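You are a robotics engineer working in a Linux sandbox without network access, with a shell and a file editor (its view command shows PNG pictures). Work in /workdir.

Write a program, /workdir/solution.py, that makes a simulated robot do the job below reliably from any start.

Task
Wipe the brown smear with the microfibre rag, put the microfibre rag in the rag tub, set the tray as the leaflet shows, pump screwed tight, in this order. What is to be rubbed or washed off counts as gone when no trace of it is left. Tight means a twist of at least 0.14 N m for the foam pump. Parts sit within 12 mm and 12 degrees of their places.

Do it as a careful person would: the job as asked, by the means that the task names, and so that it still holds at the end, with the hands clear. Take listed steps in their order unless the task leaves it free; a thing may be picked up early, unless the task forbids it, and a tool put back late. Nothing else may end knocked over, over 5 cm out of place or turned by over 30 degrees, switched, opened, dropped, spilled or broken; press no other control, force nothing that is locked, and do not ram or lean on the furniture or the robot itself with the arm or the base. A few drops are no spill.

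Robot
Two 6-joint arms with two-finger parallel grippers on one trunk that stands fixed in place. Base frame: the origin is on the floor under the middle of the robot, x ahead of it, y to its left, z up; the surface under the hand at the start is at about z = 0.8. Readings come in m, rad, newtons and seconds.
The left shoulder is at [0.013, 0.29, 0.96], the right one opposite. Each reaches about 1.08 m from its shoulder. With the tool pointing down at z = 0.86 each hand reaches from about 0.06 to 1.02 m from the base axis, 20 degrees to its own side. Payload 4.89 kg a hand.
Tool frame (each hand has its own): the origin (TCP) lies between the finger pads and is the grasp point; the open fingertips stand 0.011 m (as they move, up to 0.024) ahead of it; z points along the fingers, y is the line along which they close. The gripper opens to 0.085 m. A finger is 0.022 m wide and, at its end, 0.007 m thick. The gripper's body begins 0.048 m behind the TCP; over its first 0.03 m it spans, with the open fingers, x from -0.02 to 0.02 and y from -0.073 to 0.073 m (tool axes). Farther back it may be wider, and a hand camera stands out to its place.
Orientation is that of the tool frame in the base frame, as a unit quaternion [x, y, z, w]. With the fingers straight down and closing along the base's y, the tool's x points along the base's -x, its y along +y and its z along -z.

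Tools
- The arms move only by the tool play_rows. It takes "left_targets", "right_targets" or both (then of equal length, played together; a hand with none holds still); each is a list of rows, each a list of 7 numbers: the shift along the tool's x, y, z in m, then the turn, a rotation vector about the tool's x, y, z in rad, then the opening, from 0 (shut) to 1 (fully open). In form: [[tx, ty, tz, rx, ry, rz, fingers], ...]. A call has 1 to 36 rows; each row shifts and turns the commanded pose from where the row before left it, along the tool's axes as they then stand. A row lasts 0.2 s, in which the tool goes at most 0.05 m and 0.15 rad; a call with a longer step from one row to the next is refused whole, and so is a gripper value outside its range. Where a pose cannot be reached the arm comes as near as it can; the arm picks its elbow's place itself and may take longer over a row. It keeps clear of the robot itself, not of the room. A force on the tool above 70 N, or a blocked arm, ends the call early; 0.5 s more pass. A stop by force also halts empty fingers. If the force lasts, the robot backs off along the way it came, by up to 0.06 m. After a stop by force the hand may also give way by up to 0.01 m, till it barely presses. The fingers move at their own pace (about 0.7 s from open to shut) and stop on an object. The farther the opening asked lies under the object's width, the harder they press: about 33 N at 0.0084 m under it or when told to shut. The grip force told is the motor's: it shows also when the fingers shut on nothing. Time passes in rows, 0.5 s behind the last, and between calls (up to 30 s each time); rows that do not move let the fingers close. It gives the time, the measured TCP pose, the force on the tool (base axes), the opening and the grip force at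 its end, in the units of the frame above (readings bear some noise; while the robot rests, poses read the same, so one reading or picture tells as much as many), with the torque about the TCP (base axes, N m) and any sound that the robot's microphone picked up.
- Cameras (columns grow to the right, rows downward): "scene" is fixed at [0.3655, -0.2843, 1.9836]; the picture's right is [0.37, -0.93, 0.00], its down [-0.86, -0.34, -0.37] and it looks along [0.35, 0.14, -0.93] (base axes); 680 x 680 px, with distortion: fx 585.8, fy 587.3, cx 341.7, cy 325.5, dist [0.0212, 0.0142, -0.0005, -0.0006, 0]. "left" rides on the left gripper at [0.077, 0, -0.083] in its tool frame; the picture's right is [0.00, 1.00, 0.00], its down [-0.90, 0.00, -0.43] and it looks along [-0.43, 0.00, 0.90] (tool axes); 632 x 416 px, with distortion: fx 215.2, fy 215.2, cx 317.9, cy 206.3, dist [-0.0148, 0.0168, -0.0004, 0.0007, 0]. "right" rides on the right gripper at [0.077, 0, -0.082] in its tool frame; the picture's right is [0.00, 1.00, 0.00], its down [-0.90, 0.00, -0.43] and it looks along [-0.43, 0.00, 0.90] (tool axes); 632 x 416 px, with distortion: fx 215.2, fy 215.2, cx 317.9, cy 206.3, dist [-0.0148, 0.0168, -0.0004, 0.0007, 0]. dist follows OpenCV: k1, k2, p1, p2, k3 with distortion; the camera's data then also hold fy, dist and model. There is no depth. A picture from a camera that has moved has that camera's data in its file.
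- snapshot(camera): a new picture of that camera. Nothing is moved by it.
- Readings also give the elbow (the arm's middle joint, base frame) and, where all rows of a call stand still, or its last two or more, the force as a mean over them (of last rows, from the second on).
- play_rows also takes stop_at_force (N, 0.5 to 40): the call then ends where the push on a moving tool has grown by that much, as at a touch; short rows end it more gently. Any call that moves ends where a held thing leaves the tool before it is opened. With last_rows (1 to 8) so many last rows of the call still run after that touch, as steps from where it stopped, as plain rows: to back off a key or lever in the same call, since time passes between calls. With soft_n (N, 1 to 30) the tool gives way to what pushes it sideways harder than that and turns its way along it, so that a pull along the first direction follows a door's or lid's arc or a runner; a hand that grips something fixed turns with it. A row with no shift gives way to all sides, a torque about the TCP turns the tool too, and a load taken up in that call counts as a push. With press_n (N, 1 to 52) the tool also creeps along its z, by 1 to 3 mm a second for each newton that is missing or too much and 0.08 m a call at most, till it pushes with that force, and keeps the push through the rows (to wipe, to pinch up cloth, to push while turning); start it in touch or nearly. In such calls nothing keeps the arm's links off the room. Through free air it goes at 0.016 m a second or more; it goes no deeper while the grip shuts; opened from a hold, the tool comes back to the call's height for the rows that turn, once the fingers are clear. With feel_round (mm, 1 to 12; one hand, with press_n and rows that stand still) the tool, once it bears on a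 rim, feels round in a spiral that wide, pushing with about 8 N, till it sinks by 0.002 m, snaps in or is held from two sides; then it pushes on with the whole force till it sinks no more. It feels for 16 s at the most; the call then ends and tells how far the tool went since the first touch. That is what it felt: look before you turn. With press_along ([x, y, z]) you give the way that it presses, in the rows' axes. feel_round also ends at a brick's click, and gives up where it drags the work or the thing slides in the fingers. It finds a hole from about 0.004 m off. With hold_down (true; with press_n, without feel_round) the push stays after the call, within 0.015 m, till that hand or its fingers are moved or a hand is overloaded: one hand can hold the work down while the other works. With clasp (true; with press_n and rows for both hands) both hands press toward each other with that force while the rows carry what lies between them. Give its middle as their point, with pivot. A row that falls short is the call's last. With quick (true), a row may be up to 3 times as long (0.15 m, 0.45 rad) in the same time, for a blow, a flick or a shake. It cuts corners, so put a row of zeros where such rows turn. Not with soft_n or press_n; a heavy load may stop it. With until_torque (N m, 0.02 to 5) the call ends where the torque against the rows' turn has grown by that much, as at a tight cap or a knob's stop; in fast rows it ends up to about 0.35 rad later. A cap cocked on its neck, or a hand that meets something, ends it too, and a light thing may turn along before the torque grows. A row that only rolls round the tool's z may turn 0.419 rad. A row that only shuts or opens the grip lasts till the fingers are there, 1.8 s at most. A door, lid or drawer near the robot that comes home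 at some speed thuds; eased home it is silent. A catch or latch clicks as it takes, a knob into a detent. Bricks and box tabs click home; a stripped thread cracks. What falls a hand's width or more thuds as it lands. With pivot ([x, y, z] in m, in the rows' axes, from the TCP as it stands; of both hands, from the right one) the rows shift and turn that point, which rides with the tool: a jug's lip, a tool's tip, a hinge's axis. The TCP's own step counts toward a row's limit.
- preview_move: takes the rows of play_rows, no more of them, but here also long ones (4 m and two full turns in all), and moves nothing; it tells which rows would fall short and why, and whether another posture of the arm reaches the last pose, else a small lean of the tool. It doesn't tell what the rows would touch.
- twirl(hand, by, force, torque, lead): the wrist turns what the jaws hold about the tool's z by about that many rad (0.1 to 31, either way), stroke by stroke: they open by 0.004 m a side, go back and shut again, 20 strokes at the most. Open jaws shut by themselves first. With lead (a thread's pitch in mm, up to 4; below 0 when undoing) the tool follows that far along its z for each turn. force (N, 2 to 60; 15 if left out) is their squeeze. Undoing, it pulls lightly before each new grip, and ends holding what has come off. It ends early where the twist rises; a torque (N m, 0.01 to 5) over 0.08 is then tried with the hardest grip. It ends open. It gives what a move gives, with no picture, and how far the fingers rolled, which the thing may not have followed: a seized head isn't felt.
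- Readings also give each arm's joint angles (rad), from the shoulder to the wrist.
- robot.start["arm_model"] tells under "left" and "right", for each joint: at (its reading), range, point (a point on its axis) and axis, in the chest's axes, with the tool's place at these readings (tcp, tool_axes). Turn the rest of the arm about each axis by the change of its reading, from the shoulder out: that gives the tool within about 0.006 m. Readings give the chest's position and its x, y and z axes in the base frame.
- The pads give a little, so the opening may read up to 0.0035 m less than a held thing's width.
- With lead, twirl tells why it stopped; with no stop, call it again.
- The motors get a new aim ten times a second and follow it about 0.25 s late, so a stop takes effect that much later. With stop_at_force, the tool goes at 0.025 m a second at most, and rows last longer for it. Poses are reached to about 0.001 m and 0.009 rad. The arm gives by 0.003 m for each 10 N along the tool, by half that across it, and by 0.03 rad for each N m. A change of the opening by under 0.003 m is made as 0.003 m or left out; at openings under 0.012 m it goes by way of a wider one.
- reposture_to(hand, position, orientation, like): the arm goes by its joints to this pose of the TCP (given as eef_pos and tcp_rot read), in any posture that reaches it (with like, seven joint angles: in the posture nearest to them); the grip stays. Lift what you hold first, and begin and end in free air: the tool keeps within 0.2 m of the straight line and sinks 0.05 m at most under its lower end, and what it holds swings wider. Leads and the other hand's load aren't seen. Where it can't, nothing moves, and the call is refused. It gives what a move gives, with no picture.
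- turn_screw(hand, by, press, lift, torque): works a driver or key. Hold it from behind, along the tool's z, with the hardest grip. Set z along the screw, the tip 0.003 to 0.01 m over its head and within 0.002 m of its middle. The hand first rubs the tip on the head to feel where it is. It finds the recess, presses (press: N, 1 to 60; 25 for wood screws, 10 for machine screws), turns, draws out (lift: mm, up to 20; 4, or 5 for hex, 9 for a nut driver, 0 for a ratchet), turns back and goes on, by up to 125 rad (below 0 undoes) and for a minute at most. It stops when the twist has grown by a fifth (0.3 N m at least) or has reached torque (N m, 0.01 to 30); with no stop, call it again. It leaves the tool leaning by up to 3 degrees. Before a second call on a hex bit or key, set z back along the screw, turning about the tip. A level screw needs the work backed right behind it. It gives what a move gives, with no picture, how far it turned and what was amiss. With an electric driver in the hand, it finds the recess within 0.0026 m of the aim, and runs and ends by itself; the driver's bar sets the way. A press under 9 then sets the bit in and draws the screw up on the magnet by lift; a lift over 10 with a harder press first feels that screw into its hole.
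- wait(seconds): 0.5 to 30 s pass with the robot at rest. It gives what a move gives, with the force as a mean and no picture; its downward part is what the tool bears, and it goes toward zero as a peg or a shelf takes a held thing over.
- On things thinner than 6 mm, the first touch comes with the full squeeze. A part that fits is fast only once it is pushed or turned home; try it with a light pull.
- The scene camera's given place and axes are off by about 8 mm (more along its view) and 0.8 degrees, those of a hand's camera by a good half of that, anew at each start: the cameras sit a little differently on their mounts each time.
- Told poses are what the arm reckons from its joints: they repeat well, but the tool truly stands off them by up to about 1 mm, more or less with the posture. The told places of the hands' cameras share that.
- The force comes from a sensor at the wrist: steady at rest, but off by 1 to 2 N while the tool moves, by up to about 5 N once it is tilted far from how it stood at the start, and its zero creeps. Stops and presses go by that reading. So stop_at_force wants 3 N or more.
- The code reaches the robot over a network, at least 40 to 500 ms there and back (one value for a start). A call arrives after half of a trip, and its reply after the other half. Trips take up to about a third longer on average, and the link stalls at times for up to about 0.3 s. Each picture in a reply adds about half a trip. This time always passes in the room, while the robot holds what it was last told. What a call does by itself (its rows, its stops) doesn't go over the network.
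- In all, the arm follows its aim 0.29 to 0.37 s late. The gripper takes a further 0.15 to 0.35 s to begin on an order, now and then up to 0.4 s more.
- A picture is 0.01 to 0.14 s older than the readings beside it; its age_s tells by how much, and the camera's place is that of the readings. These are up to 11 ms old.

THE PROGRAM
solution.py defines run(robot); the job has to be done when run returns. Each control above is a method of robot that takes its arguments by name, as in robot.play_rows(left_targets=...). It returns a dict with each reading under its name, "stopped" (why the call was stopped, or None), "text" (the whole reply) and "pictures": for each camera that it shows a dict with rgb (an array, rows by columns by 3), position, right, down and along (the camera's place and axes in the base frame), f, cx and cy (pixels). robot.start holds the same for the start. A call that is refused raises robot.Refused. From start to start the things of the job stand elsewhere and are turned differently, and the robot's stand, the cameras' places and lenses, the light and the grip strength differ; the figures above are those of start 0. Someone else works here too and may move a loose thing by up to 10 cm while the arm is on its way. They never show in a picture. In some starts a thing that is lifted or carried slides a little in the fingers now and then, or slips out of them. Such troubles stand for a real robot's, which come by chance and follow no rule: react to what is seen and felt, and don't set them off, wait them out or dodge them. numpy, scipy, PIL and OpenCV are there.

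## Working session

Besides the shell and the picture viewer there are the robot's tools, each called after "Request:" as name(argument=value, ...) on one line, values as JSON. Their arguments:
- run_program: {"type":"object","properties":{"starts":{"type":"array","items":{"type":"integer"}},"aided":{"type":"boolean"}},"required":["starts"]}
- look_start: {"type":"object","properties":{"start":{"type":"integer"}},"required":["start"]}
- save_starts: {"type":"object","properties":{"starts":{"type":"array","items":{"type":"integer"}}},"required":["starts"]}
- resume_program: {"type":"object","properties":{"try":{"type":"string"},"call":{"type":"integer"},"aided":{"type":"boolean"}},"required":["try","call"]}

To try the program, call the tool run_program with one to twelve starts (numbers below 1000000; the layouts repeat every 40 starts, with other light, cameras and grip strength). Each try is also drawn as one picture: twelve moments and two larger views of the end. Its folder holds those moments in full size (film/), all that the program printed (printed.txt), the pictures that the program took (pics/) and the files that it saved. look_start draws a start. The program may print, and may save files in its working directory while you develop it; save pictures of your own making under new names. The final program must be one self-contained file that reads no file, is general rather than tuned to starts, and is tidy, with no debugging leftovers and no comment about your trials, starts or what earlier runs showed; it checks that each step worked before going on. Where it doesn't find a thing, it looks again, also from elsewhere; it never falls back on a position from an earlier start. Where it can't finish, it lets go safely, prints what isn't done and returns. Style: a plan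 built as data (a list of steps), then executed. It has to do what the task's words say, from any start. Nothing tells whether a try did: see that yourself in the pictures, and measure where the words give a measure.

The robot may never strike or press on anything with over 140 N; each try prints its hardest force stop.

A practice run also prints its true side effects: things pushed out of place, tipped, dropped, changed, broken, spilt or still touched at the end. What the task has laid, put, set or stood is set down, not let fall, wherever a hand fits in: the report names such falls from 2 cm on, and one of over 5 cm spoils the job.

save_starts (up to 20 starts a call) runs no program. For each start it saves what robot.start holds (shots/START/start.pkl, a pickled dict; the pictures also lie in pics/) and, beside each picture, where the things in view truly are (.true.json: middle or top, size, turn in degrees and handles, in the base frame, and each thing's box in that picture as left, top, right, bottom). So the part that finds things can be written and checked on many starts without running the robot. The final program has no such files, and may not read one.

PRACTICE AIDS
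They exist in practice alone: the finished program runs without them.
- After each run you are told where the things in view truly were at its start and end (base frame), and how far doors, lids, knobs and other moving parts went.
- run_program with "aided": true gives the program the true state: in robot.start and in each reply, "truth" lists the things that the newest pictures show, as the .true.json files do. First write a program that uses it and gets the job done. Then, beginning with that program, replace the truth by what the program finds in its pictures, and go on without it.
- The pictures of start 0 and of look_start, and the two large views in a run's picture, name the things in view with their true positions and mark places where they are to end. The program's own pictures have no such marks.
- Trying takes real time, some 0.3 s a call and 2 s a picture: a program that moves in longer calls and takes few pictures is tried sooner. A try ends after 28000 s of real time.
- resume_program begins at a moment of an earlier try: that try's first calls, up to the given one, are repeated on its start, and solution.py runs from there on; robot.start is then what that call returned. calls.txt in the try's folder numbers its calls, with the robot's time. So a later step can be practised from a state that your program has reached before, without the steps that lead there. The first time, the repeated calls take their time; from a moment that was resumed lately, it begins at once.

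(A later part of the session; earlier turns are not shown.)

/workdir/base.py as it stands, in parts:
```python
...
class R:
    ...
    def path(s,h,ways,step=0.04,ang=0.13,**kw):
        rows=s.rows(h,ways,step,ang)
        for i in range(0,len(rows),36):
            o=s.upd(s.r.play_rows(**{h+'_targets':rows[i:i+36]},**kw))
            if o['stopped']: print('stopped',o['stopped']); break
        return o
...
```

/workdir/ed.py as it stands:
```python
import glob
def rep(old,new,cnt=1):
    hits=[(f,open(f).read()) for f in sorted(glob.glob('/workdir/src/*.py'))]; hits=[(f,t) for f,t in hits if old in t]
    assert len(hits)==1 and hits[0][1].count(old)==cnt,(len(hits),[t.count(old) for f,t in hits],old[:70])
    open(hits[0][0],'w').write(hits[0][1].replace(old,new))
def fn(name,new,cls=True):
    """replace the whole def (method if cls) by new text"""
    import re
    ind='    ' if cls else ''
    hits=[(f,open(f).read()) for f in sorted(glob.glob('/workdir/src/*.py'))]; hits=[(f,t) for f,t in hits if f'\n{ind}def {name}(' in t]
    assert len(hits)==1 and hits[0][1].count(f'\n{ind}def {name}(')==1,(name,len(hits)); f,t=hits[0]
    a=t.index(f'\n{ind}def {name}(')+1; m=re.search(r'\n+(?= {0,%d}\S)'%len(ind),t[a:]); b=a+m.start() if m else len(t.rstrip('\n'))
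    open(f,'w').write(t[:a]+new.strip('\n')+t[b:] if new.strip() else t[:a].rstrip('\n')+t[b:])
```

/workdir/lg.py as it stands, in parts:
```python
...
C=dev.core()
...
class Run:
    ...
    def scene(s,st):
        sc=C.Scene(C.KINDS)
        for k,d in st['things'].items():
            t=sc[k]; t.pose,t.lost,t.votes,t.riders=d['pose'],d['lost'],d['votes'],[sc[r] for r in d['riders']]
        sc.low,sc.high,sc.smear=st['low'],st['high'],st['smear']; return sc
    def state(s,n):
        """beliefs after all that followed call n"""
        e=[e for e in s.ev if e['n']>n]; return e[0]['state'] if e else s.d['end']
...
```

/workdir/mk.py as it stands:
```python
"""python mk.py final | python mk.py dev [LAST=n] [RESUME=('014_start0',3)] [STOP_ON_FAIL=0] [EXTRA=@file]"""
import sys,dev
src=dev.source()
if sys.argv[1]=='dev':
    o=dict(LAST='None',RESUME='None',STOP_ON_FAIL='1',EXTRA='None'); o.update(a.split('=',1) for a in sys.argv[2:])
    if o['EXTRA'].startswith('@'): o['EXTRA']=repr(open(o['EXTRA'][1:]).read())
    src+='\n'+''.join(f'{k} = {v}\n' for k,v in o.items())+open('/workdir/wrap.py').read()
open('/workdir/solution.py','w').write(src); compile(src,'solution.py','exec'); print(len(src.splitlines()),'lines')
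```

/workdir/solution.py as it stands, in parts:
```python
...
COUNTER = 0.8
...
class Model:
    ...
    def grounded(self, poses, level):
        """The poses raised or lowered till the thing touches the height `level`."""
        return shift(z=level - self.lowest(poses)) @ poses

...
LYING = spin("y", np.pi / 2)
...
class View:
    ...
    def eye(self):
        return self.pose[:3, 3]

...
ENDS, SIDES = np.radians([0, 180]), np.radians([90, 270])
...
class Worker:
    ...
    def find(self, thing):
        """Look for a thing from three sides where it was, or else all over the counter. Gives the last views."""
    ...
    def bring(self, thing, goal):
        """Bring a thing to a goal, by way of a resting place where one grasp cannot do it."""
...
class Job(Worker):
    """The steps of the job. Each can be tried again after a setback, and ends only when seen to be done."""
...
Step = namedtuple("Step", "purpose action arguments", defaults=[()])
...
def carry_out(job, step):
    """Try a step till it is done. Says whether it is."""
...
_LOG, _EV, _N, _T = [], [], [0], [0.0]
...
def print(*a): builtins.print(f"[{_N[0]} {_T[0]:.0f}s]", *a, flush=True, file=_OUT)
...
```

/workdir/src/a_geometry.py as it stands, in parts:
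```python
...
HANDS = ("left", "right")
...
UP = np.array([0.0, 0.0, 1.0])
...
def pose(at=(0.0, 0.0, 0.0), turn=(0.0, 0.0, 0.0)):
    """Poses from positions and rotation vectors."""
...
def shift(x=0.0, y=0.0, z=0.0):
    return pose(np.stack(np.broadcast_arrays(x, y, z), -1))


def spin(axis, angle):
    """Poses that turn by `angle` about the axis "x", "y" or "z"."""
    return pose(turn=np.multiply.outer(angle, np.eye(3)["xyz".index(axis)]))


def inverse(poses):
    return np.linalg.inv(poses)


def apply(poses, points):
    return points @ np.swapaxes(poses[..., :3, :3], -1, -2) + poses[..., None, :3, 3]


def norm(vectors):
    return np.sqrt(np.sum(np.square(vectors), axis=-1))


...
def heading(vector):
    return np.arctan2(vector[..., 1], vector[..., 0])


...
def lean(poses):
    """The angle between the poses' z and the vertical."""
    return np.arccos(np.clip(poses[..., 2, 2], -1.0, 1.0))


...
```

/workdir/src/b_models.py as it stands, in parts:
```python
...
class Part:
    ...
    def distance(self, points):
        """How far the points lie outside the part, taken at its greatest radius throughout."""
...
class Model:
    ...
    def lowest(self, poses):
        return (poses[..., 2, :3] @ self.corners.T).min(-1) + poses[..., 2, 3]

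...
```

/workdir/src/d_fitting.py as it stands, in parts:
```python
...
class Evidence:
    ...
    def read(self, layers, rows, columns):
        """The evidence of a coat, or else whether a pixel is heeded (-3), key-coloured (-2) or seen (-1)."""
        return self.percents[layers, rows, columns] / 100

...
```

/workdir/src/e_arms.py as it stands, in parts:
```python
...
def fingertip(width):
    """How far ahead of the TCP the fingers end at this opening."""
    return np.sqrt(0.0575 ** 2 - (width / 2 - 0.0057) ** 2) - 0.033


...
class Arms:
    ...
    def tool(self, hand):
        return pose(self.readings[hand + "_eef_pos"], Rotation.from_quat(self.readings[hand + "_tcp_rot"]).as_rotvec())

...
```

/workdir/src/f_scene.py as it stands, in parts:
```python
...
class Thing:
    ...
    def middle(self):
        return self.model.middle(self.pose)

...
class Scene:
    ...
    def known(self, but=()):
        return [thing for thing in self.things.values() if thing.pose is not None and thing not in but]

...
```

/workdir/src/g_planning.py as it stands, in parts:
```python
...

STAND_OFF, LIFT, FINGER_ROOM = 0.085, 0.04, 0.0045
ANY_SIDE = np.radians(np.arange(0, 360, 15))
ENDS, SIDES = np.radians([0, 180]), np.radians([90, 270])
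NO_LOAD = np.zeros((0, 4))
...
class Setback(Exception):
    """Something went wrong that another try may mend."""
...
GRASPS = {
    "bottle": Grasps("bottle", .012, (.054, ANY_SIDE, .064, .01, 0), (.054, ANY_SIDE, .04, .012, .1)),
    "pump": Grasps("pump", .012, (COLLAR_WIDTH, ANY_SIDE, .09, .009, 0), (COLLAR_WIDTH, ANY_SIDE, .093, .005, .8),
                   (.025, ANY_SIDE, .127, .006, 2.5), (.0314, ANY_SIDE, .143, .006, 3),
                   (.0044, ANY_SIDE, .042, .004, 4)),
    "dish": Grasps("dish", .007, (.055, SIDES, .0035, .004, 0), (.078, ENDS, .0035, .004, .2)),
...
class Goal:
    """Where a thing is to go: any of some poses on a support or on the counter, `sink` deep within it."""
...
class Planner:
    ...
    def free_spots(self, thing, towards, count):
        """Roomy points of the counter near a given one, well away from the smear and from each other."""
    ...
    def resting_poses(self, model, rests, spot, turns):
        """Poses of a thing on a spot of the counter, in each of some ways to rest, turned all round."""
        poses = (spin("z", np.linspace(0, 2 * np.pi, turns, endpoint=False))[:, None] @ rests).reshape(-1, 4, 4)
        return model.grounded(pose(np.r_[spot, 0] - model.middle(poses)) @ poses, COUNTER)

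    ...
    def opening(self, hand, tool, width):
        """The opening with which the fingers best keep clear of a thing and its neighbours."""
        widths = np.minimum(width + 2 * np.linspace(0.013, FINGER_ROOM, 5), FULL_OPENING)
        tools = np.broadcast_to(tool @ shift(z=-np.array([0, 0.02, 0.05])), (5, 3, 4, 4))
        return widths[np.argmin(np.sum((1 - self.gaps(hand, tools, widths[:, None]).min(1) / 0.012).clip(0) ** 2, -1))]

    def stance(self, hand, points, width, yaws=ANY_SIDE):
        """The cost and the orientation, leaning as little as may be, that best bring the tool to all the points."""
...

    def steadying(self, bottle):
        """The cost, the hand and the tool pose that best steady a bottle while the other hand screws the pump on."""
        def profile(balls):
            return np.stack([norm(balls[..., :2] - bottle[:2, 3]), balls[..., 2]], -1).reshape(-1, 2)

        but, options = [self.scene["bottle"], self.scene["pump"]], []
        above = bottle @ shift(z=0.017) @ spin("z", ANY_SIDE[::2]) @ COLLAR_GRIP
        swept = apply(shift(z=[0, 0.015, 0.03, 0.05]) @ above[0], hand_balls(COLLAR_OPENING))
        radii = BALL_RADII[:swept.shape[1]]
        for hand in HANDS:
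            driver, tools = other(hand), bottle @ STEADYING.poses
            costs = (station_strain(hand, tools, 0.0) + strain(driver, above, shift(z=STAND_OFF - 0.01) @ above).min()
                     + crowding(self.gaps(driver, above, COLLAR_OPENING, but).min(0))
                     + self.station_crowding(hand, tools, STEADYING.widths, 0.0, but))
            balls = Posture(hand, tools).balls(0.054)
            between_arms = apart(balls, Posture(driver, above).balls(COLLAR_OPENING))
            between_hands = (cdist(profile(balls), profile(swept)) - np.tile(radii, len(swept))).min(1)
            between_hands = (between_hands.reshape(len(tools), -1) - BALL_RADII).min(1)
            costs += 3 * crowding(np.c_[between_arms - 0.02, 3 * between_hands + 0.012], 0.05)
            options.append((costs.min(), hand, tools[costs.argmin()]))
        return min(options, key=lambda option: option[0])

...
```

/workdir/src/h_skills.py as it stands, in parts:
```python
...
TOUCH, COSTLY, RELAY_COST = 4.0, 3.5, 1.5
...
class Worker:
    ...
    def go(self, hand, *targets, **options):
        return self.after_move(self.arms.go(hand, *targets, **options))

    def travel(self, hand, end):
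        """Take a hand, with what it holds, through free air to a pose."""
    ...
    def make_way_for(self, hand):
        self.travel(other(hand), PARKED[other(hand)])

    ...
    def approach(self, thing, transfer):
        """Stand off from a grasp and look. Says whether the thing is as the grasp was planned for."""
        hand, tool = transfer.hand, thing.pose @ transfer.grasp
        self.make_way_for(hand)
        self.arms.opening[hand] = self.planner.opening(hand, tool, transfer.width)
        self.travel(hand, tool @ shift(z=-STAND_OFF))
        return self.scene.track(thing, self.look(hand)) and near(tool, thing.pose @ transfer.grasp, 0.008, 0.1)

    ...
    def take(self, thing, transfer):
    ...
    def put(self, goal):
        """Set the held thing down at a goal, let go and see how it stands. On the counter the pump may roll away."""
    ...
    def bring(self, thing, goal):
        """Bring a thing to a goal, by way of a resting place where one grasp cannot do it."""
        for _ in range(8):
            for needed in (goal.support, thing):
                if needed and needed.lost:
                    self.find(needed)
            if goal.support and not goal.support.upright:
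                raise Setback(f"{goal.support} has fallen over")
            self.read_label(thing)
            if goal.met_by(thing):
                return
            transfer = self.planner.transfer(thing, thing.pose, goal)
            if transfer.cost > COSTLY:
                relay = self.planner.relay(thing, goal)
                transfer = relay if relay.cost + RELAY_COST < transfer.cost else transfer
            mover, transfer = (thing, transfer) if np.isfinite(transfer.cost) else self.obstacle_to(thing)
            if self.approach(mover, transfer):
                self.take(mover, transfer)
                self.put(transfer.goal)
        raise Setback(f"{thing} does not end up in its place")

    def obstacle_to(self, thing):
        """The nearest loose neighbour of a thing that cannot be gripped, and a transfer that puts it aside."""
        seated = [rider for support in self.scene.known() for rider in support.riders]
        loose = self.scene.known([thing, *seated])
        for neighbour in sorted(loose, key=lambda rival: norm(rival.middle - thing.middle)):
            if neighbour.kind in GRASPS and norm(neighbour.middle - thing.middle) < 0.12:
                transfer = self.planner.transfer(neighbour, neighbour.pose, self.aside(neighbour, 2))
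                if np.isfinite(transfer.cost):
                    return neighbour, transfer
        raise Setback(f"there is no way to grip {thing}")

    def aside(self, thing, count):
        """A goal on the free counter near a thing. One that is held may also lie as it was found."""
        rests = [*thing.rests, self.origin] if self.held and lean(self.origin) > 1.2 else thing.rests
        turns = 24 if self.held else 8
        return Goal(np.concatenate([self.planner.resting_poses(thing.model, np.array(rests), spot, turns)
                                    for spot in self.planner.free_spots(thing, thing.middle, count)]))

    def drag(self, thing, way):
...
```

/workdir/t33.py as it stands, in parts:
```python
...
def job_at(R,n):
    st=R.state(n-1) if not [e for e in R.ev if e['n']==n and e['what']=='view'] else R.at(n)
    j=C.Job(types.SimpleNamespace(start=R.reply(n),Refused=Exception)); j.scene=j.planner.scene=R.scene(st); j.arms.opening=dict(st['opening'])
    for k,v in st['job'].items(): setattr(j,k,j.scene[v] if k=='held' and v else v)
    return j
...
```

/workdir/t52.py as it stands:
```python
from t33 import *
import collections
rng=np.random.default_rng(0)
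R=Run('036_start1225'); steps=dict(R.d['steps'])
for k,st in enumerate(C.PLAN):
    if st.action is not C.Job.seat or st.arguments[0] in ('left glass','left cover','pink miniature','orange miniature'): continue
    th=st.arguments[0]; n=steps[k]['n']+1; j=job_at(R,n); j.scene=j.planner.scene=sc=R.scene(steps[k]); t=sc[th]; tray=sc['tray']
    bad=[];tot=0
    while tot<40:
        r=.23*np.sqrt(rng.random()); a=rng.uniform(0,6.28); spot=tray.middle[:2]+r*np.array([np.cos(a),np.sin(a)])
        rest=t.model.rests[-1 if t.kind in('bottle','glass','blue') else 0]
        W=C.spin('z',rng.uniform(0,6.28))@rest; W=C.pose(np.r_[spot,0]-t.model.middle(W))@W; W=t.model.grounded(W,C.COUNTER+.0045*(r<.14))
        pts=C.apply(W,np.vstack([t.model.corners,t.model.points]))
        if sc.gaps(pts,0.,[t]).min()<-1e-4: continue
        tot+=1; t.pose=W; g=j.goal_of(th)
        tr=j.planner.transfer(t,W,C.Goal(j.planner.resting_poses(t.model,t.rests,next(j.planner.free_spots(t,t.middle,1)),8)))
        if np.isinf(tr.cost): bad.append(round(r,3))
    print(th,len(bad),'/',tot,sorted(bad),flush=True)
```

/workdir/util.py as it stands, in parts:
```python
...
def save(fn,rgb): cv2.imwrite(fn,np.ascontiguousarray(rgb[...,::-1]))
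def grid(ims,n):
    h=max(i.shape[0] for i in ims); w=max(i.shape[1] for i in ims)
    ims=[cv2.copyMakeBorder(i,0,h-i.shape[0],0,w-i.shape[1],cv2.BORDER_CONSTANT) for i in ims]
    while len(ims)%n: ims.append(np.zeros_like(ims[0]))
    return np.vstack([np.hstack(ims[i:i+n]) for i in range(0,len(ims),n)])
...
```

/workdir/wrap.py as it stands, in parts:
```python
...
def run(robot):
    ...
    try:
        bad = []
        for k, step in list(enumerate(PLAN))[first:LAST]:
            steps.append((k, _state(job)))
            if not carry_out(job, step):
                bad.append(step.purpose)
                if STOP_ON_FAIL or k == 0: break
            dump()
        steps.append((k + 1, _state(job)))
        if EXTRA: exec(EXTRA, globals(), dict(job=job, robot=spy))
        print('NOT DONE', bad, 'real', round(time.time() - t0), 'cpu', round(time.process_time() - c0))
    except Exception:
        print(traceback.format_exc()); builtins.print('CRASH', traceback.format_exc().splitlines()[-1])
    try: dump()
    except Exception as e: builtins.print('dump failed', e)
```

```bash
cd /workdir && cat runs/041_start1229/out.txt | cut -c1-200; python - <<'E'
from lg import *
import json
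fs=sorted(glob.glob('runs/040_start1229/pics/*left.png'),key=lambda f:int(os.path.basename(f).split('_')[0]))[-6:]
save('v/a.png',grid([np.ascontiguousarray(np.clip((cv2.imread(f)[:300,100:532,::-1].astype(float)-120)*2.2+110,0,255).astype(np.uint8)) for f in fs],3))
E
```

```text
[285 0s] left []
[285 0s] right []
[285 0s] scene []
[288 621s] 0 0 []
[290 623s] 0.03 0.07 []
[292 625s] -0.03 0.07 []
[294 627s] 0.03 0 []
[296 629s] -0.03 0 []
[298 632s] 0.03 -0.07 []
[300 634s] -0.03 -0.07 []
[300 634s] NOT DONE [] real 20 cpu 2
```

View /workdir/v/a.png

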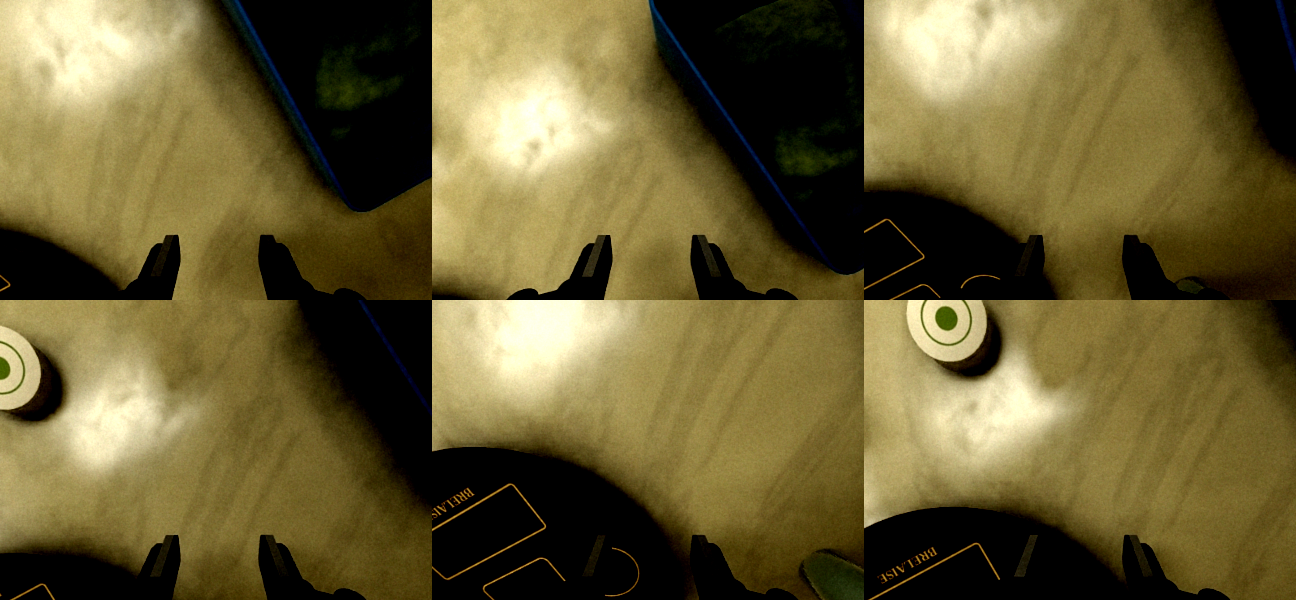

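```bash
cd /workdir && cat src/e_arms.py | sed -n 1,144p
```

```text
# ------------------------------------------------------------------ arms

SIDE = {"left": 1.0, "right": -1.0}
UPPER_ARM, FOREARM, WRIST_ASIDE, WRIST_AHEAD, HAND_LENGTH = 0.425, 0.392, 0.134, 0.1, 0.2421
FULL_OPENING, ROLL_LIMIT = 0.085, 3.0
ROW_SHIFT, ROW_TURN, MOST_ROWS = 0.045, 0.14, 36
DOWN = spin("y", np.pi)

# Balls that fill the hand: x, y, z, radius, and the share of a fingertip's place that they add.
FINGER_BALLS = np.array(
    [(x, .004, z, .0045, 1) for x in (-.0068, 0, .0068) for z in (-.0042, -.012, -.02)]
    + [(x * side, y, z, r, share) for side in (-1, 1) for x, y, z, r, share in (
        (.004, .008, -.03, .008, 1), (.004, .016, -.048, .014, 1), (.012, .01, -.058, .009, .5),
        (.004, .041, -.061, .014, .5))]
    + [(0, .027, -.069, .022, 0), (0, .053, -.069, .022, 0)])
BODY_BALLS = np.array([(0, 0, -.069, .022), (.082, 0, -.094, .027), (.05, 0, -.11, .022),
                       (-.047, 0, -.092, .02), (-.047, 0, -.108, .02),
                       (0, 0, -.1, .043), (0, 0, -.145, .043), (0, 0, -.19, .043), (0, 0, -HAND_LENGTH, .058)])
ARM_RADII = np.repeat([0.062, 0.055, 0.055, 0.05], [4, 7, 2, 1])
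BALL_RADII = np.concatenate([FINGER_BALLS[:, 3], FINGER_BALLS[:, 3], BODY_BALLS[:, 3], ARM_RADII])
IN_OWN_PICTURE = slice(2 * len(FINGER_BALLS) + 1)


def other(hand):
    return HANDS[1 - HANDS.index(hand)]


def fingertip(width):
    """How far ahead of the TCP the fingers end at this opening."""
    return np.sqrt(0.0575 ** 2 - (width / 2 - 0.0057) ** 2) - 0.033


def hand_balls(width):
    """The centres of the hand's balls in the tool's frame."""
    tip = np.stack(np.broadcast_arrays(0.0, width / 2, fingertip(width)), -1)
    finger = FINGER_BALLS[:, :3] + FINGER_BALLS[:, 4:] * tip[..., None, :]
    body = np.broadcast_to(BODY_BALLS[:, :3], finger.shape[:-2] + (len(BODY_BALLS), 3))
    return np.concatenate([finger, finger * [1, -1, 1], body], -2)


class Posture:
    """How an arm stands, elbow up, for each of a batch of tool poses.

    `ease` is below 0 where the arm cannot take the pose, and 1 where it is far from all limits.
    """

    def __init__(self, hand, tools):
        self.side, self.tools = SIDE[hand], tools
        self.shoulder = np.array([0.06, 0.42 * self.side, 0.96])
        self.wrist = tools[..., :3, 3] - HAND_LENGTH * tools[..., :3, 2]
        flat = norm((self.wrist - self.shoulder)[..., :2]).clip(0.15)
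        pan = heading(self.wrist - self.shoulder) + self.side * np.arcsin(WRIST_ASIDE / flat)
        self.ahead = np.stack([np.cos(pan), np.sin(pan), 0 * pan], -1)
        self.aside = np.cross(UP, self.ahead)
        sideways = np.einsum("...i,...ij->...j", self.aside, tools[..., :3, :3])
        self.pitch = np.arctan2(-np.sum(self.ahead * tools[..., :3, 2], -1), -tools[..., 2, 2])
        self.roll = np.arctan2(sideways[..., 0], sideways[..., 1])
        self.out = np.sqrt(flat ** 2 - WRIST_ASIDE ** 2) - WRIST_AHEAD * np.cos(self.pitch)
        self.rise = self.wrist[..., 2] - self.shoulder[2] + WRIST_AHEAD * np.sin(self.pitch)
        self.span = np.hypot(self.out, self.rise)
        self.ease = np.minimum.reduce([
            (0.811 - self.span) / 0.03, (self.span - 0.165) / 0.03, (flat - 0.25) / 0.05,
            (ROLL_LIMIT - np.abs(self.roll)) / 0.3, (1.4 - np.abs(self.pitch + 0.1)) / 0.2,
            (0.95 - np.abs(sideways[..., 2])) / 0.1,
            (0.8 + 0.22 * np.sin(self.side * self.roll + 1.0) ** 2 - self.side * sideways[..., 2]) / 0.06,
            (1.4 - np.abs(pan)) / 0.2, (self.wrist[..., 0] - 0.22) / 0.05]).clip(max=1)

    def balls(self, width):
        """The centres of the balls that fill the hand and the arm."""
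        cosine = (self.span ** 2 + UPPER_ARM ** 2 - FOREARM ** 2) / (2 * UPPER_ARM * self.span)
        slope = (np.arctan2(self.rise, self.out) + np.arccos(cosine.clip(-1, 1)))[..., None]
        elbow = self.shoulder + UPPER_ARM * (np.cos(slope) * self.ahead + np.sin(slope) * UP)
        end = self.shoulder + self.out[..., None] * self.ahead + self.rise[..., None] * UP
        inward = -self.side * WRIST_ASIDE * self.aside
        arm = ([self.shoulder + inward + (elbow - self.shoulder) * k / 4 for k in range(1, 5)]
               + [elbow + (end - elbow) * k / 6 for k in range(7)]
               + [end + inward / 2, end + inward, (end + inward + self.wrist) / 2])
        return np.concatenate([apply(self.tools, hand_balls(width)), np.stack(arm, -2)], -2)


def paced(way, pace=ROW_SHIFT):
    """Poses along a way, one row apart, from its first to its last."""
    cost = np.r_[0, np.cumsum(np.maximum(norm(np.diff(way[:, :3, 3], axis=0)) / pace,
                                         norm(turn_of(inverse(way[:-1]) @ way[1:])) / ROW_TURN) + 1e-6)]
    places = np.interp(np.linspace(0, cost[-1], int(cost[-1]) + 2), cost, np.arange(len(way)))
    legs = places.astype(int).clip(max=len(way) - 2)
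    return np.array([between(way[k], way[k + 1], [place - k])[0] for k, place in zip(legs, places)])


class Arms:
    """The robot's controls, in terms of poses, with its latest readings."""

    def __init__(self, robot):
        self.robot, self.readings = robot, dict(robot.start)
        self.opening = {hand: min(self.width(hand), FULL_OPENING) for hand in HANDS}
        self.cameras = {}

    def tool(self, hand):
        return pose(self.readings[hand + "_eef_pos"], Rotation.from_quat(self.readings[hand + "_tcp_rot"]).as_rotvec())

    def width(self, hand):
        return self.readings[hand + "_width"]

    def grips(self, hand):
        """Whether something keeps the fingers from the opening that they were asked for."""
        return self.width(hand) > self.opening[hand] + 0.0015

    def torque(self, hand):
        return np.array(self.readings[hand + "_ft_torque"])

    def balls(self, hand):
        return Posture(hand, self.tool(hand)).balls(np.clip(self.width(hand), 0, FULL_OPENING))

    def follow(self, hand, poses, **options):
        """Play the rows that lead from each pose to the next. Gives why they were stopped, or None."""
        steps = inverse(poses[:-1]) @ poses[1:]
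        rows = np.c_[steps[:, :3, 3], turn_of(steps), np.full(len(steps), self.opening[hand] / FULL_OPENING)]
        for k in range(0, len(rows), MOST_ROWS):
            self.readings.update(self.robot.play_rows(**{hand + "_targets": rows[k:k + MOST_ROWS].tolist()}, **options))
            if self.readings["stopped"]:
                return self.readings["stopped"]
        return None

    def go(self, hand, *targets, pace=ROW_SHIFT, **options):
        """Move in straight lines through the target poses."""
        ends = [self.tool(hand), *targets]
        legs = [paced(np.array(pair), pace)[1:] for pair in zip(ends, targets)]
        return self.follow(hand, np.concatenate([ends[:1], *legs]), **options)

    def set_fingers(self, hand, width, rows=1, **options):
        self.opening[hand] = float(np.clip(width, 0.0, FULL_OPENING))
        return self.follow(hand, np.array([np.eye(4)] * (rows + 1)), **options)

    def view(self, hand):
        """Take a picture, in which what the robot hides counts as unseen."""
        self.readings.update(self.robot.snapshot(camera=hand))
        picture, tool = self.readings["pictures"][hand], self.tool(hand)
        if hand not in self.cameras:
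            self.cameras[hand] = Camera(picture, tool)
        return View(self.cameras[hand], picture, tool, np.vstack([
            np.c_[self.balls(hand), BALL_RADII][IN_OWN_PICTURE],
            np.c_[self.balls(other(hand)), BALL_RADII + 0.005]]))
```

```bash
cd /workdir && export OMP_NUM_THREADS=1 && python - <<'E'
from ed import *
rep('''    def steadying(self, bottle):''','''    def nudging(self, thing):
        """The hand, and the tool's first and last pose, for pushing a thing to where it can be gripped."""
        model, options = thing.model, [(np.inf, None, None)]
        clear = Goal(self.resting_poses(model, thing.rests, next(self.free_spots(thing, thing.middle, 1)), 8))
        behind = np.arange(0.1, 0, -0.001)[:, None]
        for yaw in heading(thing.pose[:3, 0 if thing.upright else 1]) + ANY_SIDE[::2]:
            ahead = spin("z", yaw)[:3, 0]
            points = np.r_[thing.middle[:2], model.lowest(thing.pose) + 0.008] - behind * ahead
            gaps = np.min([part.distance(apply(inverse(thing.pose), points)) for part in model.solids], axis=0)
            first = points[np.argmax(gaps < 0.018)] + (fingertip(NUDGING_OPENING) - 0.003) * UP
            moved = pose(np.linspace(0, NUDGE, 6)[:, None] * ahead) @ thing.pose
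            room = self.scene.gaps(apply(moved, model.shell), 0.0, [thing])
            if np.all(room > room[0].clip(max=0.002) - 0.002):
                onward = self.transfer(thing, moved[-1], clear).cost
                for hand in HANDS:
                    cost, turn = self.stance(hand, [first], NUDGING_OPENING, yaw + ANY_SIDE[::6])
                    options.append((cost + onward, hand, pose([first, first + (NUDGE + 0.006) * ahead]) @ turn))
        cost, hand, tools = min(options, key=lambda option: option[0])
        if np.isinf(cost):
            raise Setback(f"there is no way to grip {thing}")
        return hand, tools

    def steadying(self, bottle):''')
rep('''STAND_OFF, LIFT, FINGER_ROOM = 0.085, 0.04, 0.0045
''','''STAND_OFF, LIFT, FINGER_ROOM = 0.085, 0.04, 0.0045
NUDGE, NUDGING_OPENING = 0.05, 0.013
''')
rep('''            mover, transfer = (thing, transfer) if np.isfinite(transfer.cost) else self.obstacle_to(thing)
            if self.approach(mover, transfer):
                self.take(mover, transfer)
                self.put(transfer.goal)
        raise Setback(f"{thing} does not end up in its place")
''','''            if np.isfinite(transfer.cost):
                self.move(thing, transfer)
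            else:
                self.make_room_for(thing)
        raise Setback(f"{thing} does not end up in its place")

    def move(self, thing, transfer):
        if self.approach(thing, transfer):
            self.take(thing, transfer)
            self.put(transfer.goal)
''')
fn('obstacle_to','''    def make_room_for(self, thing):
        """Put aside the nearest loose neighbour of a thing that cannot be gripped, or else push it into the open."""
        seated = [rider for support in self.scene.known() for rider in support.riders]
        loose = self.scene.known([thing, *seated])
        for neighbour in sorted(loose, key=lambda rival: norm(rival.middle - thing.middle)):
            if neighbour.kind in GRASPS and norm(neighbour.middle - thing.middle) < 0.12:
                transfer = self.planner.transfer(neighbour, neighbour.pose, self.aside(neighbour, 2))
                if np.isfinite(transfer.cost):
                    return self.move(neighbour, transfer)
        return self.nudge(thing)

    def nudge(self, thing):
        hand, (first, last) = self.planner.nudging(thing)
        self.make_way_for(hand)
        self.arms.opening[hand] = NUDGING_OPENING
        self.travel(hand, shift(z=STAND_OFF) @ first)
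        if not self.go(hand, first, pace=0.005, stop_at_force=TOUCH):
            self.go(hand, last, pace=0.004, stop_at_force=TOUCH)
        self.go(hand, pose(STAND_OFF * UP - 0.2 * (last - first)[:3, 3]) @ self.arms.tool(hand), pace=0.02)
        thing.lost = True
''',cls=True)
E
python - <<'E'
s=open('/workdir/t52.py').read()
s=s.replace("if np.isinf(tr.cost): bad.append(round(r,3))","""if np.isinf(tr.cost):
            try: h,T=j.planner.nudging(t); o='nudge %s %.0f'%(h[0],np.degrees(C.lean(T[0]@C.DOWN)))
            except C.Setback: o='none'
            near=[x.name[:8] for x,gp in zip(sc.known([t]),sc.gaps(pts,0.,[t])[3:]) if gp<.02]
            bad.append('%.3f %s %s'%(r,o,near))""").replace('tot<40','tot<60')
open('/workdir/t52.py','w').write(s)
E
time python t52.py
```

```text
bottle 1 / 60 ["0.043 nudge r 8 ['tray', 'pump']"]
dish 2 / 60 ["0.106 none ['tray', 'bottle']", "0.217 none ['tray', 'leaflet', 'stand']"]
soap 4 / 60 ["0.191 none ['tray']", "0.202 none ['tray']", "0.215 none ['stand']", "0.219 none ['leaflet']"]
right glass 6 / 60 ["0.064 nudge l 8 ['tray', 'dish', 'soap']", "0.069 nudge r 0 ['tray', 'dish', 'soap']", "0.186 none ['tray']", "0.198 nudge r 16 ['tray']", "0.206 nudge r 0 ['tray', 'pink min']", "0.208 none ['tray', 'leaflet', 'left gla']"]
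right cover 3 / 60 ["0.105 none ['tray', 'bottle', 'right gl']", "0.184 none ['tray', 'leaflet']", "0.226 none ['leaflet']"]
block 8 / 60 ["0.177 none ['tray', 'leaflet']", "0.178 nudge r 8 ['tray', 'stand']", "0.181 none ['tray', 'leaflet']", "0.183 nudge l 0 ['tray']", "0.186 nudge r 0 ['tray']", "0.186 nudge r 0 ['tray']", "0.188 nudge r 0 ['tray']", "0.224 nudge r 0 ['tray', 'pink min']"]
blue miniature 11 / 60 ["0.045 none ['tray', 'block', 'dish', 'soap', 'orange m']", "0.081 none ['tray', 'bottle', 'dish', 'soap', 'right gl']", "0.176 nudge l 8 ['tray']", "0.181 nudge r 8 ['tray']", "0.185 nudge l 0 ['tray']", "0.192 none ['leaflet']", "0.192 nudge r 8 ['tray', 'stand']", "0.204 none ['tray']", "0.206 none ['leaflet']", "0.217 nudge r 0 ['pink min']", "0.225 nudge r 0 ['pink min']"]
real	0m59.282s
user	0m59.047s
sys	0m0.165s
```

```bash
cd /workdir && cat > x2.py <<'E'
sc=job.scene; tray=sc['tray']
def tr(name): return [(t['centre'],t['yaw'],t['tilt']) for t in _LOG[-1]['reply']['truth'] if name in t['name']]
for name,key,a,half,rest in (('block','block',np.radians(225),.021,np.eye(4)),('orange miniature','lotion',np.radians(250),.0135,spin('z',np.pi/2)@LYING)):
    t=sc[name]; u=np.array([np.cos(a),np.sin(a),0]); spot=tray.middle+u*(.1536+half+.03)
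    W=spin('z',a)@rest; W=t.model.grounded(pose(spot-t.model.middle(W))@W,COUNTER)
    job.bring(t,Goal(W[None])); print('placed',tr(key))
    first=np.r_[(spot+u*(half+.02))[:2],COUNTER+.027]
    cost,turn=job.planner.stance('right',[first],.013,a+ENDS); job.make_way_for('right'); job.arms.opening['right']=.013
    job.travel('right',shift(z=.085)@pose(first)@turn); job.go('right',pose(first)@turn,pace=.005,stop_at_force=4)
    job.go('right',pose(first-u*.04)@turn,pace=.002,stop_at_force=3); job.go('right',pose(u*.01+.09*UP)@job.arms.tool('right'),pace=.01)
    t.lost=True; job.find(t); print('pushed',tr(key),norm((t.middle-tray.middle)[:2]))
    carry_out(job,Step('seat '+name,Job.seat,(name,))); print('end',tr(key),tr('tray'))
E
python - <<'E'
from lg import *
R=Run('038_start1402'); print([(k,s['n']) for k,s in R.d['steps']][15:18])
E
python mk.py dev STOP_ON_FAIL=0 "RESUME=('038_start1402',16)" LAST=16 EXTRA=@x2.py; sed -i 's/steps.append((k + 1, _state(job)))/steps.append((99, _state(job)))/; s/^        hand, (first, last) = self.planner.nudging(thing)/        hand, (first, last) = self.planner.nudging(thing); print("NUDGE", hand, first[:3, 3], last[:3, 3])/' solution.py
```

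```text
[(15, 255), (16, 272), (17, 287)]
2360 lines
```

Request:
resume_program(try="038_start1402", call=272, aided=true)

```text
start 1402: the program ran to its end; ended at 838 s after 121 calls; force stops 0; side effects: none; picture: runs/042_start1402/film.png
truly, at the start (base frame, m): microfibre rag middle [0.609, -0.137, 0.807], its own corners [[0.506, -0.094, 0.805], [0.502, -0.106, 0.808], [0.7, -0.083, 0.807], [0.704, -0.082, 0.805]], 54% lying open; brown smear middle [0.628, 0.185, 0.8], turned -90.0 degrees; tub top [0.65, 0.436, 0.804], turned -58.0 degrees; guest tray middle [0.613, -0.137, 0.812], turned -93.0 degrees; foam wash bottle middle [0.828, -0.518, 0.862], turned -109.0 degrees; miniature block middle [0.529, -0.404, 0.812], turned 138.0 degrees; body lotion miniature middle [0.679, -0.619, 0.841], turned 40.0 degrees; mouth rinse miniature middle [0.897, -0.574, 0.841], turned -127.0 degrees; face gel miniature middle [0.446, -0.502, 0.841], turned -28.0 degrees; tooth glass middle [0.863, 0.17, 0.843], turned -21.0 degrees; glass cover middle [0.642, 0.154, 0.808], turned 104.0 degrees; tooth glass middle [0.847, 0.282, 0.843], turned -173.0 degrees; glass cover middle [0.7, 0.243, 0.808], turned -5.0 degrees; china dish middle [0.74, -0.493, 0.808], turned 93.0 degrees; guest soap middle [0.888, -0.422, 0.811], turned -54.0 degrees; foam pump middle [0.758, -0.493, 0.819], turned -25.0 degrees
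truly, at the end (base frame, m): microfibre rag middle [0.646, 0.446, 0.815], its own corners [[0.621, 0.458, 0.805], [0.599, 0.445, 0.807], [0.632, 0.503, 0.807], [0.638, 0.507, 0.806]], 35% lying open; tub top [0.65, 0.436, 0.804], turned -58.0 degrees; guest tray middle [0.613, -0.137, 0.812], turned -93.0 degrees; foam wash bottle middle [0.697, -0.141, 0.866], turned -91.0 degrees; miniature block middle [0.488, -0.259, 0.812], turned 135.0 degrees; body lotion miniature middle [0.569, -0.298, 0.827], turned -109.0 degrees; mouth rinse miniature middle [0.897, -0.574, 0.841], turned -127.0 degrees; face gel miniature middle [0.446, -0.502, 0.841], turned -28.0 degrees; tooth glass middle [0.635, -0.05, 0.847], turned -37.0 degrees; glass cover middle [0.627, -0.228, 0.884], turned 73.0 degrees; tooth glass middle [0.627, -0.227, 0.847], turned 144.0 degrees; glass cover middle [0.635, -0.05, 0.884], turned -30.0 degrees; china dish middle [0.611, -0.137, 0.812], turned 87.0 degrees; guest soap middle [0.611, -0.138, 0.819], turned -94.0 degrees; foam pump middle [0.69, -0.141, 0.904], turned -90.0 degrees; pump stand middle [0.776, -0.361, 0.851], turned -106.0 degrees
```

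```bash
cd /workdir && cat runs/042_start1402/out.txt | cut -c1-220
```

```text
[275 614s] take block right cost 0.16 w 0.042 tilt 0 roll 0.5 to None
[287 631s] placed [([0.469, -0.283, 0.812], 135.0, 0)]
[293 652s] the block is 0.030 m from where it was
[297 660s] pushed [([0.49, -0.262, 0.812], 135.0, 0)] 0.17572386229255488
[297 660s] setback (seat block): there is no way to grip the block
[297 660s] setback (seat block): there is no way to grip the block
[297 660s] setback (seat block): there is no way to grip the block
[297 660s] setback (seat block): there is no way to grip the block
[297 660s] end [([0.49, -0.262, 0.812], 135.0, 0)] [([0.613, -0.137, 0.812], -93.0, 0)]
[301 677s] take orange miniature right cost 2.71 w 0.027 tilt 0 roll 1.9 to None
[315 701s] take orange miniature right cost 2.62 w 0.027 tilt 50 roll 2.6 to None
[327 720s] the orange miniature is 0.013 m from where it was
[329 724s] take orange miniature right cost 0.76 w 0.027 tilt 2 roll -0.1 to None
[343 743s] take orange miniature right cost 1.22 w 0.027 tilt 4 roll -0.1 to None
[355 759s] the orange miniature is 0.034 m from where it was
[357 765s] take orange miniature right cost 5.04 w 0.027 tilt 40 roll -0.1 to None
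[371 790s] take orange miniature right cost 2.67 w 0.027 tilt 50 roll -2.4 to None
[383 810s] placed [([0.547, -0.323, 0.826], -110.0, 115)]
[393 838s] pushed [([0.569, -0.298, 0.827], -109.0, 116)] 0.16997237921025896
[393 838s] setback (seat orange miniature): there is no way to grip the block
[393 838s] setback (seat orange miniature): there is no way to grip the block
[393 838s] setback (seat orange miniature): there is no way to grip the block
[393 838s] setback (seat orange miniature): there is no way to grip the block
[393 838s] end [([0.569, -0.298, 0.827], -109.0, 116)] [([0.613, -0.137, 0.812], -93.0, 0)]
[393 838s] NOT DONE [] real 198 cpu 34
```

```bash
cd /workdir && export OMP_NUM_THREADS=1 && cat > t53.py <<'E'
from t33 import *
R=Run('042_start1402'); n=297; j=job_at(R,n); sc=j.scene=j.planner.scene=R.scene(R.state(n)); s=j.planner; thing=sc['block']; model=thing.model
np.set_printoptions(precision=3,suppress=True,linewidth=170)
names=['counter','back','left']+[t.name for t in sc.known([thing])]
clear = C.Goal(s.resting_poses(model, thing.rests, next(s.free_spots(thing, thing.middle, 1)), 8))
for yaw in C.heading(thing.pose[:3,0])+C.ANY_SIDE[::2]:
    ahead=C.spin('z',yaw)[:3,0]; moved=C.pose(np.linspace(0,.05,6)[:,None]*ahead)@thing.pose
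    room=sc.gaps(C.apply(moved,model.shell),0.,[thing]); k=names.index('tray')
    print('%.0f'%np.degrees(yaw),room[:,k]*1000,s.transfer(thing,moved[-1],clear).cost)
try: print(s.nudging(thing)[0])
except C.Setback as e: print(e)
E
python t53.py
```

```text
45 [ 1.219 -6.317 -5.703 -0.008 -0.008 -5.339] inf
75 [ 1.219 -7.489 -5.703 -0.008 -0.008 -0.33 ] 3.8837198597214755
105 [ 1.219 -3.818 -6.779 -5.153 -4.072 -4.072] 3.8281850193824987
135 [1.219 1.206 1.168 1.511 2.403 1.465] inf
165 [ 1.219  6.181 11.185 16.284 21.806 26.905] 0.11801518204696095
195 [ 1.219  9.831 18.522 27.209 35.809 40.   ] 0.11814611427616908
225 [ 1.219 11.216 21.214 31.211 40.    40.   ] 0.11812082513422456
255 [ 1.219 10.076 19.057 27.389 35.858 40.   ] 0.11797058435017344
285 [ 1.219  6.669 11.317 16.176 21.472 27.167] 0.11772274683940202
315 [1.219 1.8   1.228 1.272 1.96  1.662] inf
345 [ 1.219 -3.298 -7.271 -4.911 -2.331 -1.662] 4.014361452372767
375 [ 1.219 -7.216 -1.662 -4.769 -5.503 -7.457] inf
there is no way to grip the block
```

```bash
cd /workdir && export OMP_NUM_THREADS=1 && python - <<'E'
from ed import *
rep('''            moved = pose(np.linspace(0, NUDGE, 6)[:, None] * ahead) @ thing.pose
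            room = self.scene.gaps(apply(moved, model.shell), 0.0, [thing])
            if np.all(room > room[0].clip(max=0.002) - 0.002):
                onward = self.transfer(thing, moved[-1], clear).cost
                for hand in HANDS:
                    cost, turn = self.stance(hand, [first], NUDGING_OPENING, yaw + ANY_SIDE[::6])
                    options.append((cost + onward, hand, pose([first, first + (NUDGE + 0.006) * ahead]) @ turn))
''','''            for length in (0.03, 0.06, 0.09):
                moved = pose(np.linspace(0, length, 10)[:, None] * ahead) @ thing.pose
                room = self.scene.gaps(apply(moved, model.shell), 0.0, [thing])
                if np.any(room < room[0].clip(max=0) - 0.003):
                    break
                onward = self.transfer(thing, moved[-1], clear).cost + 20 * length
                for hand in HANDS:
                    cost, turn = self.stance(hand, [first], NUDGING_OPENING, yaw + ANY_SIDE[::6])
                    options.append((cost + onward, hand, pose([first, first + (length + 0.006) * ahead]) @ turn))
''')
rep('''NUDGE, NUDGING_OPENING = 0.05, 0.013
''','')
rep('STAND_OFF, LIFT, FINGER_ROOM = 0.085, 0.04, 0.0045','STAND_OFF, LIFT, FINGER_ROOM, NUDGING_OPENING = 0.085, 0.04, 0.0045, 0.013')
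E
python t53.py | tail -1; time python t52.py | cut -c1-600
```

```text
right
bottle 1 / 60 ["0.043 nudge r 8 ['tray', 'pump']"]
dish 2 / 60 ["0.106 none ['tray', 'bottle']", "0.217 none ['tray', 'leaflet', 'stand']"]
soap 4 / 60 ["0.191 nudge r 8 ['tray']", "0.202 none ['tray']", "0.215 nudge r 24 ['stand']", "0.219 none ['leaflet']"]
right glass 6 / 60 ["0.064 nudge l 0 ['tray', 'dish', 'soap']", "0.069 nudge r 0 ['tray', 'dish', 'soap']", "0.186 nudge l 8 ['tray']", "0.198 nudge l 0 ['tray']", "0.206 nudge r 0 ['tray', 'pink min']", "0.208 none ['tray', 'leaflet', 'left gla']"]
right cover 3 / 60 ["0.105 none ['tray', 'bottle', 'right gl']", "0.184 none ['tray', 'leaflet']", "0.226 nudge r 8 ['leaflet']"]
block 8 / 60 ["0.177 nudge l 8 ['tray', 'leaflet']", "0.178 nudge r 8 ['tray', 'stand']", "0.181 nudge l 0 ['tray', 'leaflet']", "0.183 nudge l 0 ['tray']", "0.186 nudge r 0 ['tray']", "0.186 nudge r 0 ['tray']", "0.188 nudge r 0 ['tray']", "0.224 nudge r 0 ['tray', 'pink min']"]
blue miniature 11 / 60 ["0.045 none ['tray', 'block', 'dish', 'soap', 'orange m']", "0.081 none ['tray', 'bottle', 'dish', 'soap', 'right gl']", "0.176 nudge l 8 ['tray']", "0.181 nudge r 8 ['tray']", "0.185 nudge l 0 ['tray']", "0.192 none ['leaflet']", "0.192 nudge r 8 ['tray', 'stand']", "0.204 nudge r 8 ['tray']", "0.206 none ['leaflet']", "0.217 nudge r 0 ['pink min']", "0.225 nudge r 0 ['pink min']"]
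real	2m11.649s
user	2m11.344s
sys	0m0.283s
```

```bash
cd /workdir && sed -i 's/np.radians(250)/np.radians(215)/' x2.py && python mk.py dev STOP_ON_FAIL=0 "RESUME=('038_start1402',16)" LAST=16 EXTRA=@x2.py; sed -i 's/steps.append((k + 1, _state(job)))/steps.append((99, _state(job)))/; s/^        hand, (first, last) = self.planner.nudging(thing)/        hand, (first, last) = self.planner.nudging(thing); print("NUDGE", hand, first[:3, 3], last[:3, 3])/' solution.py
```

```text
2361 lines
```

Request:
resume_program(try="038_start1402", call=272, aided=true)

```text
start 1402: the program ran to its end; ended at 1534 s after 349 calls; force stops 0; side effects: none; picture: runs/043_start1402/film.png
truly, at the start (base frame, m): microfibre rag middle [0.609, -0.137, 0.807], its own corners [[0.506, -0.094, 0.805], [0.502, -0.106, 0.808], [0.7, -0.083, 0.807], [0.704, -0.082, 0.805]], 54% lying open; brown smear middle [0.628, 0.185, 0.8], turned -90.0 degrees; tub top [0.65, 0.436, 0.804], turned -58.0 degrees; guest tray middle [0.613, -0.137, 0.812], turned -93.0 degrees; foam wash bottle middle [0.828, -0.518, 0.862], turned -109.0 degrees; miniature block middle [0.529, -0.404, 0.812], turned 138.0 degrees; body lotion miniature middle [0.679, -0.619, 0.841], turned 40.0 degrees; mouth rinse miniature middle [0.897, -0.574, 0.841], turned -127.0 degrees; face gel miniature middle [0.446, -0.502, 0.841], turned -28.0 degrees; tooth glass middle [0.863, 0.17, 0.843], turned -21.0 degrees; glass cover middle [0.642, 0.154, 0.808], turned 104.0 degrees; tooth glass middle [0.847, 0.282, 0.843], turned -173.0 degrees; glass cover middle [0.7, 0.243, 0.808], turned -5.0 degrees; china dish middle [0.74, -0.493, 0.808], turned 93.0 degrees; guest soap middle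 [0.888, -0.422, 0.811], turned -54.0 degrees; foam pump middle [0.758, -0.493, 0.819], turned -25.0 degrees
truly, at the end (base frame, m): microfibre rag middle [0.646, 0.446, 0.815], its own corners [[0.621, 0.458, 0.805], [0.599, 0.445, 0.807], [0.632, 0.503, 0.807], [0.638, 0.507, 0.806]], 35% lying open; tub top [0.65, 0.436, 0.804], turned -58.0 degrees; guest tray middle [0.613, -0.137, 0.812], turned -93.0 degrees; foam wash bottle middle [0.697, -0.141, 0.866], turned -91.0 degrees; miniature block middle [0.492, -0.262, 0.812], turned 133.0 degrees; body lotion miniature middle [0.784, -0.562, 0.841], turned 32.0 degrees; mouth rinse miniature middle [0.897, -0.574, 0.841], turned -127.0 degrees; tooth glass middle [0.635, -0.05, 0.847], turned -37.0 degrees; glass cover middle [0.627, -0.228, 0.884], turned 73.0 degrees; tooth glass middle [0.627, -0.227, 0.847], turned 144.0 degrees; glass cover middle [0.635, -0.05, 0.884], turned -30.0 degrees; china dish middle [0.611, -0.137, 0.812], turned 87.0 degrees; guest soap middle [0.611, -0.138, 0.819], turned -94.0 degrees; foam pump middle [0.69, -0.141, 0.904], turned -90.0 degrees; pump stand middle [0.776, -0.361, 0.851], turned -106.0 degrees
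CRASH RuntimeError: too many calls
```

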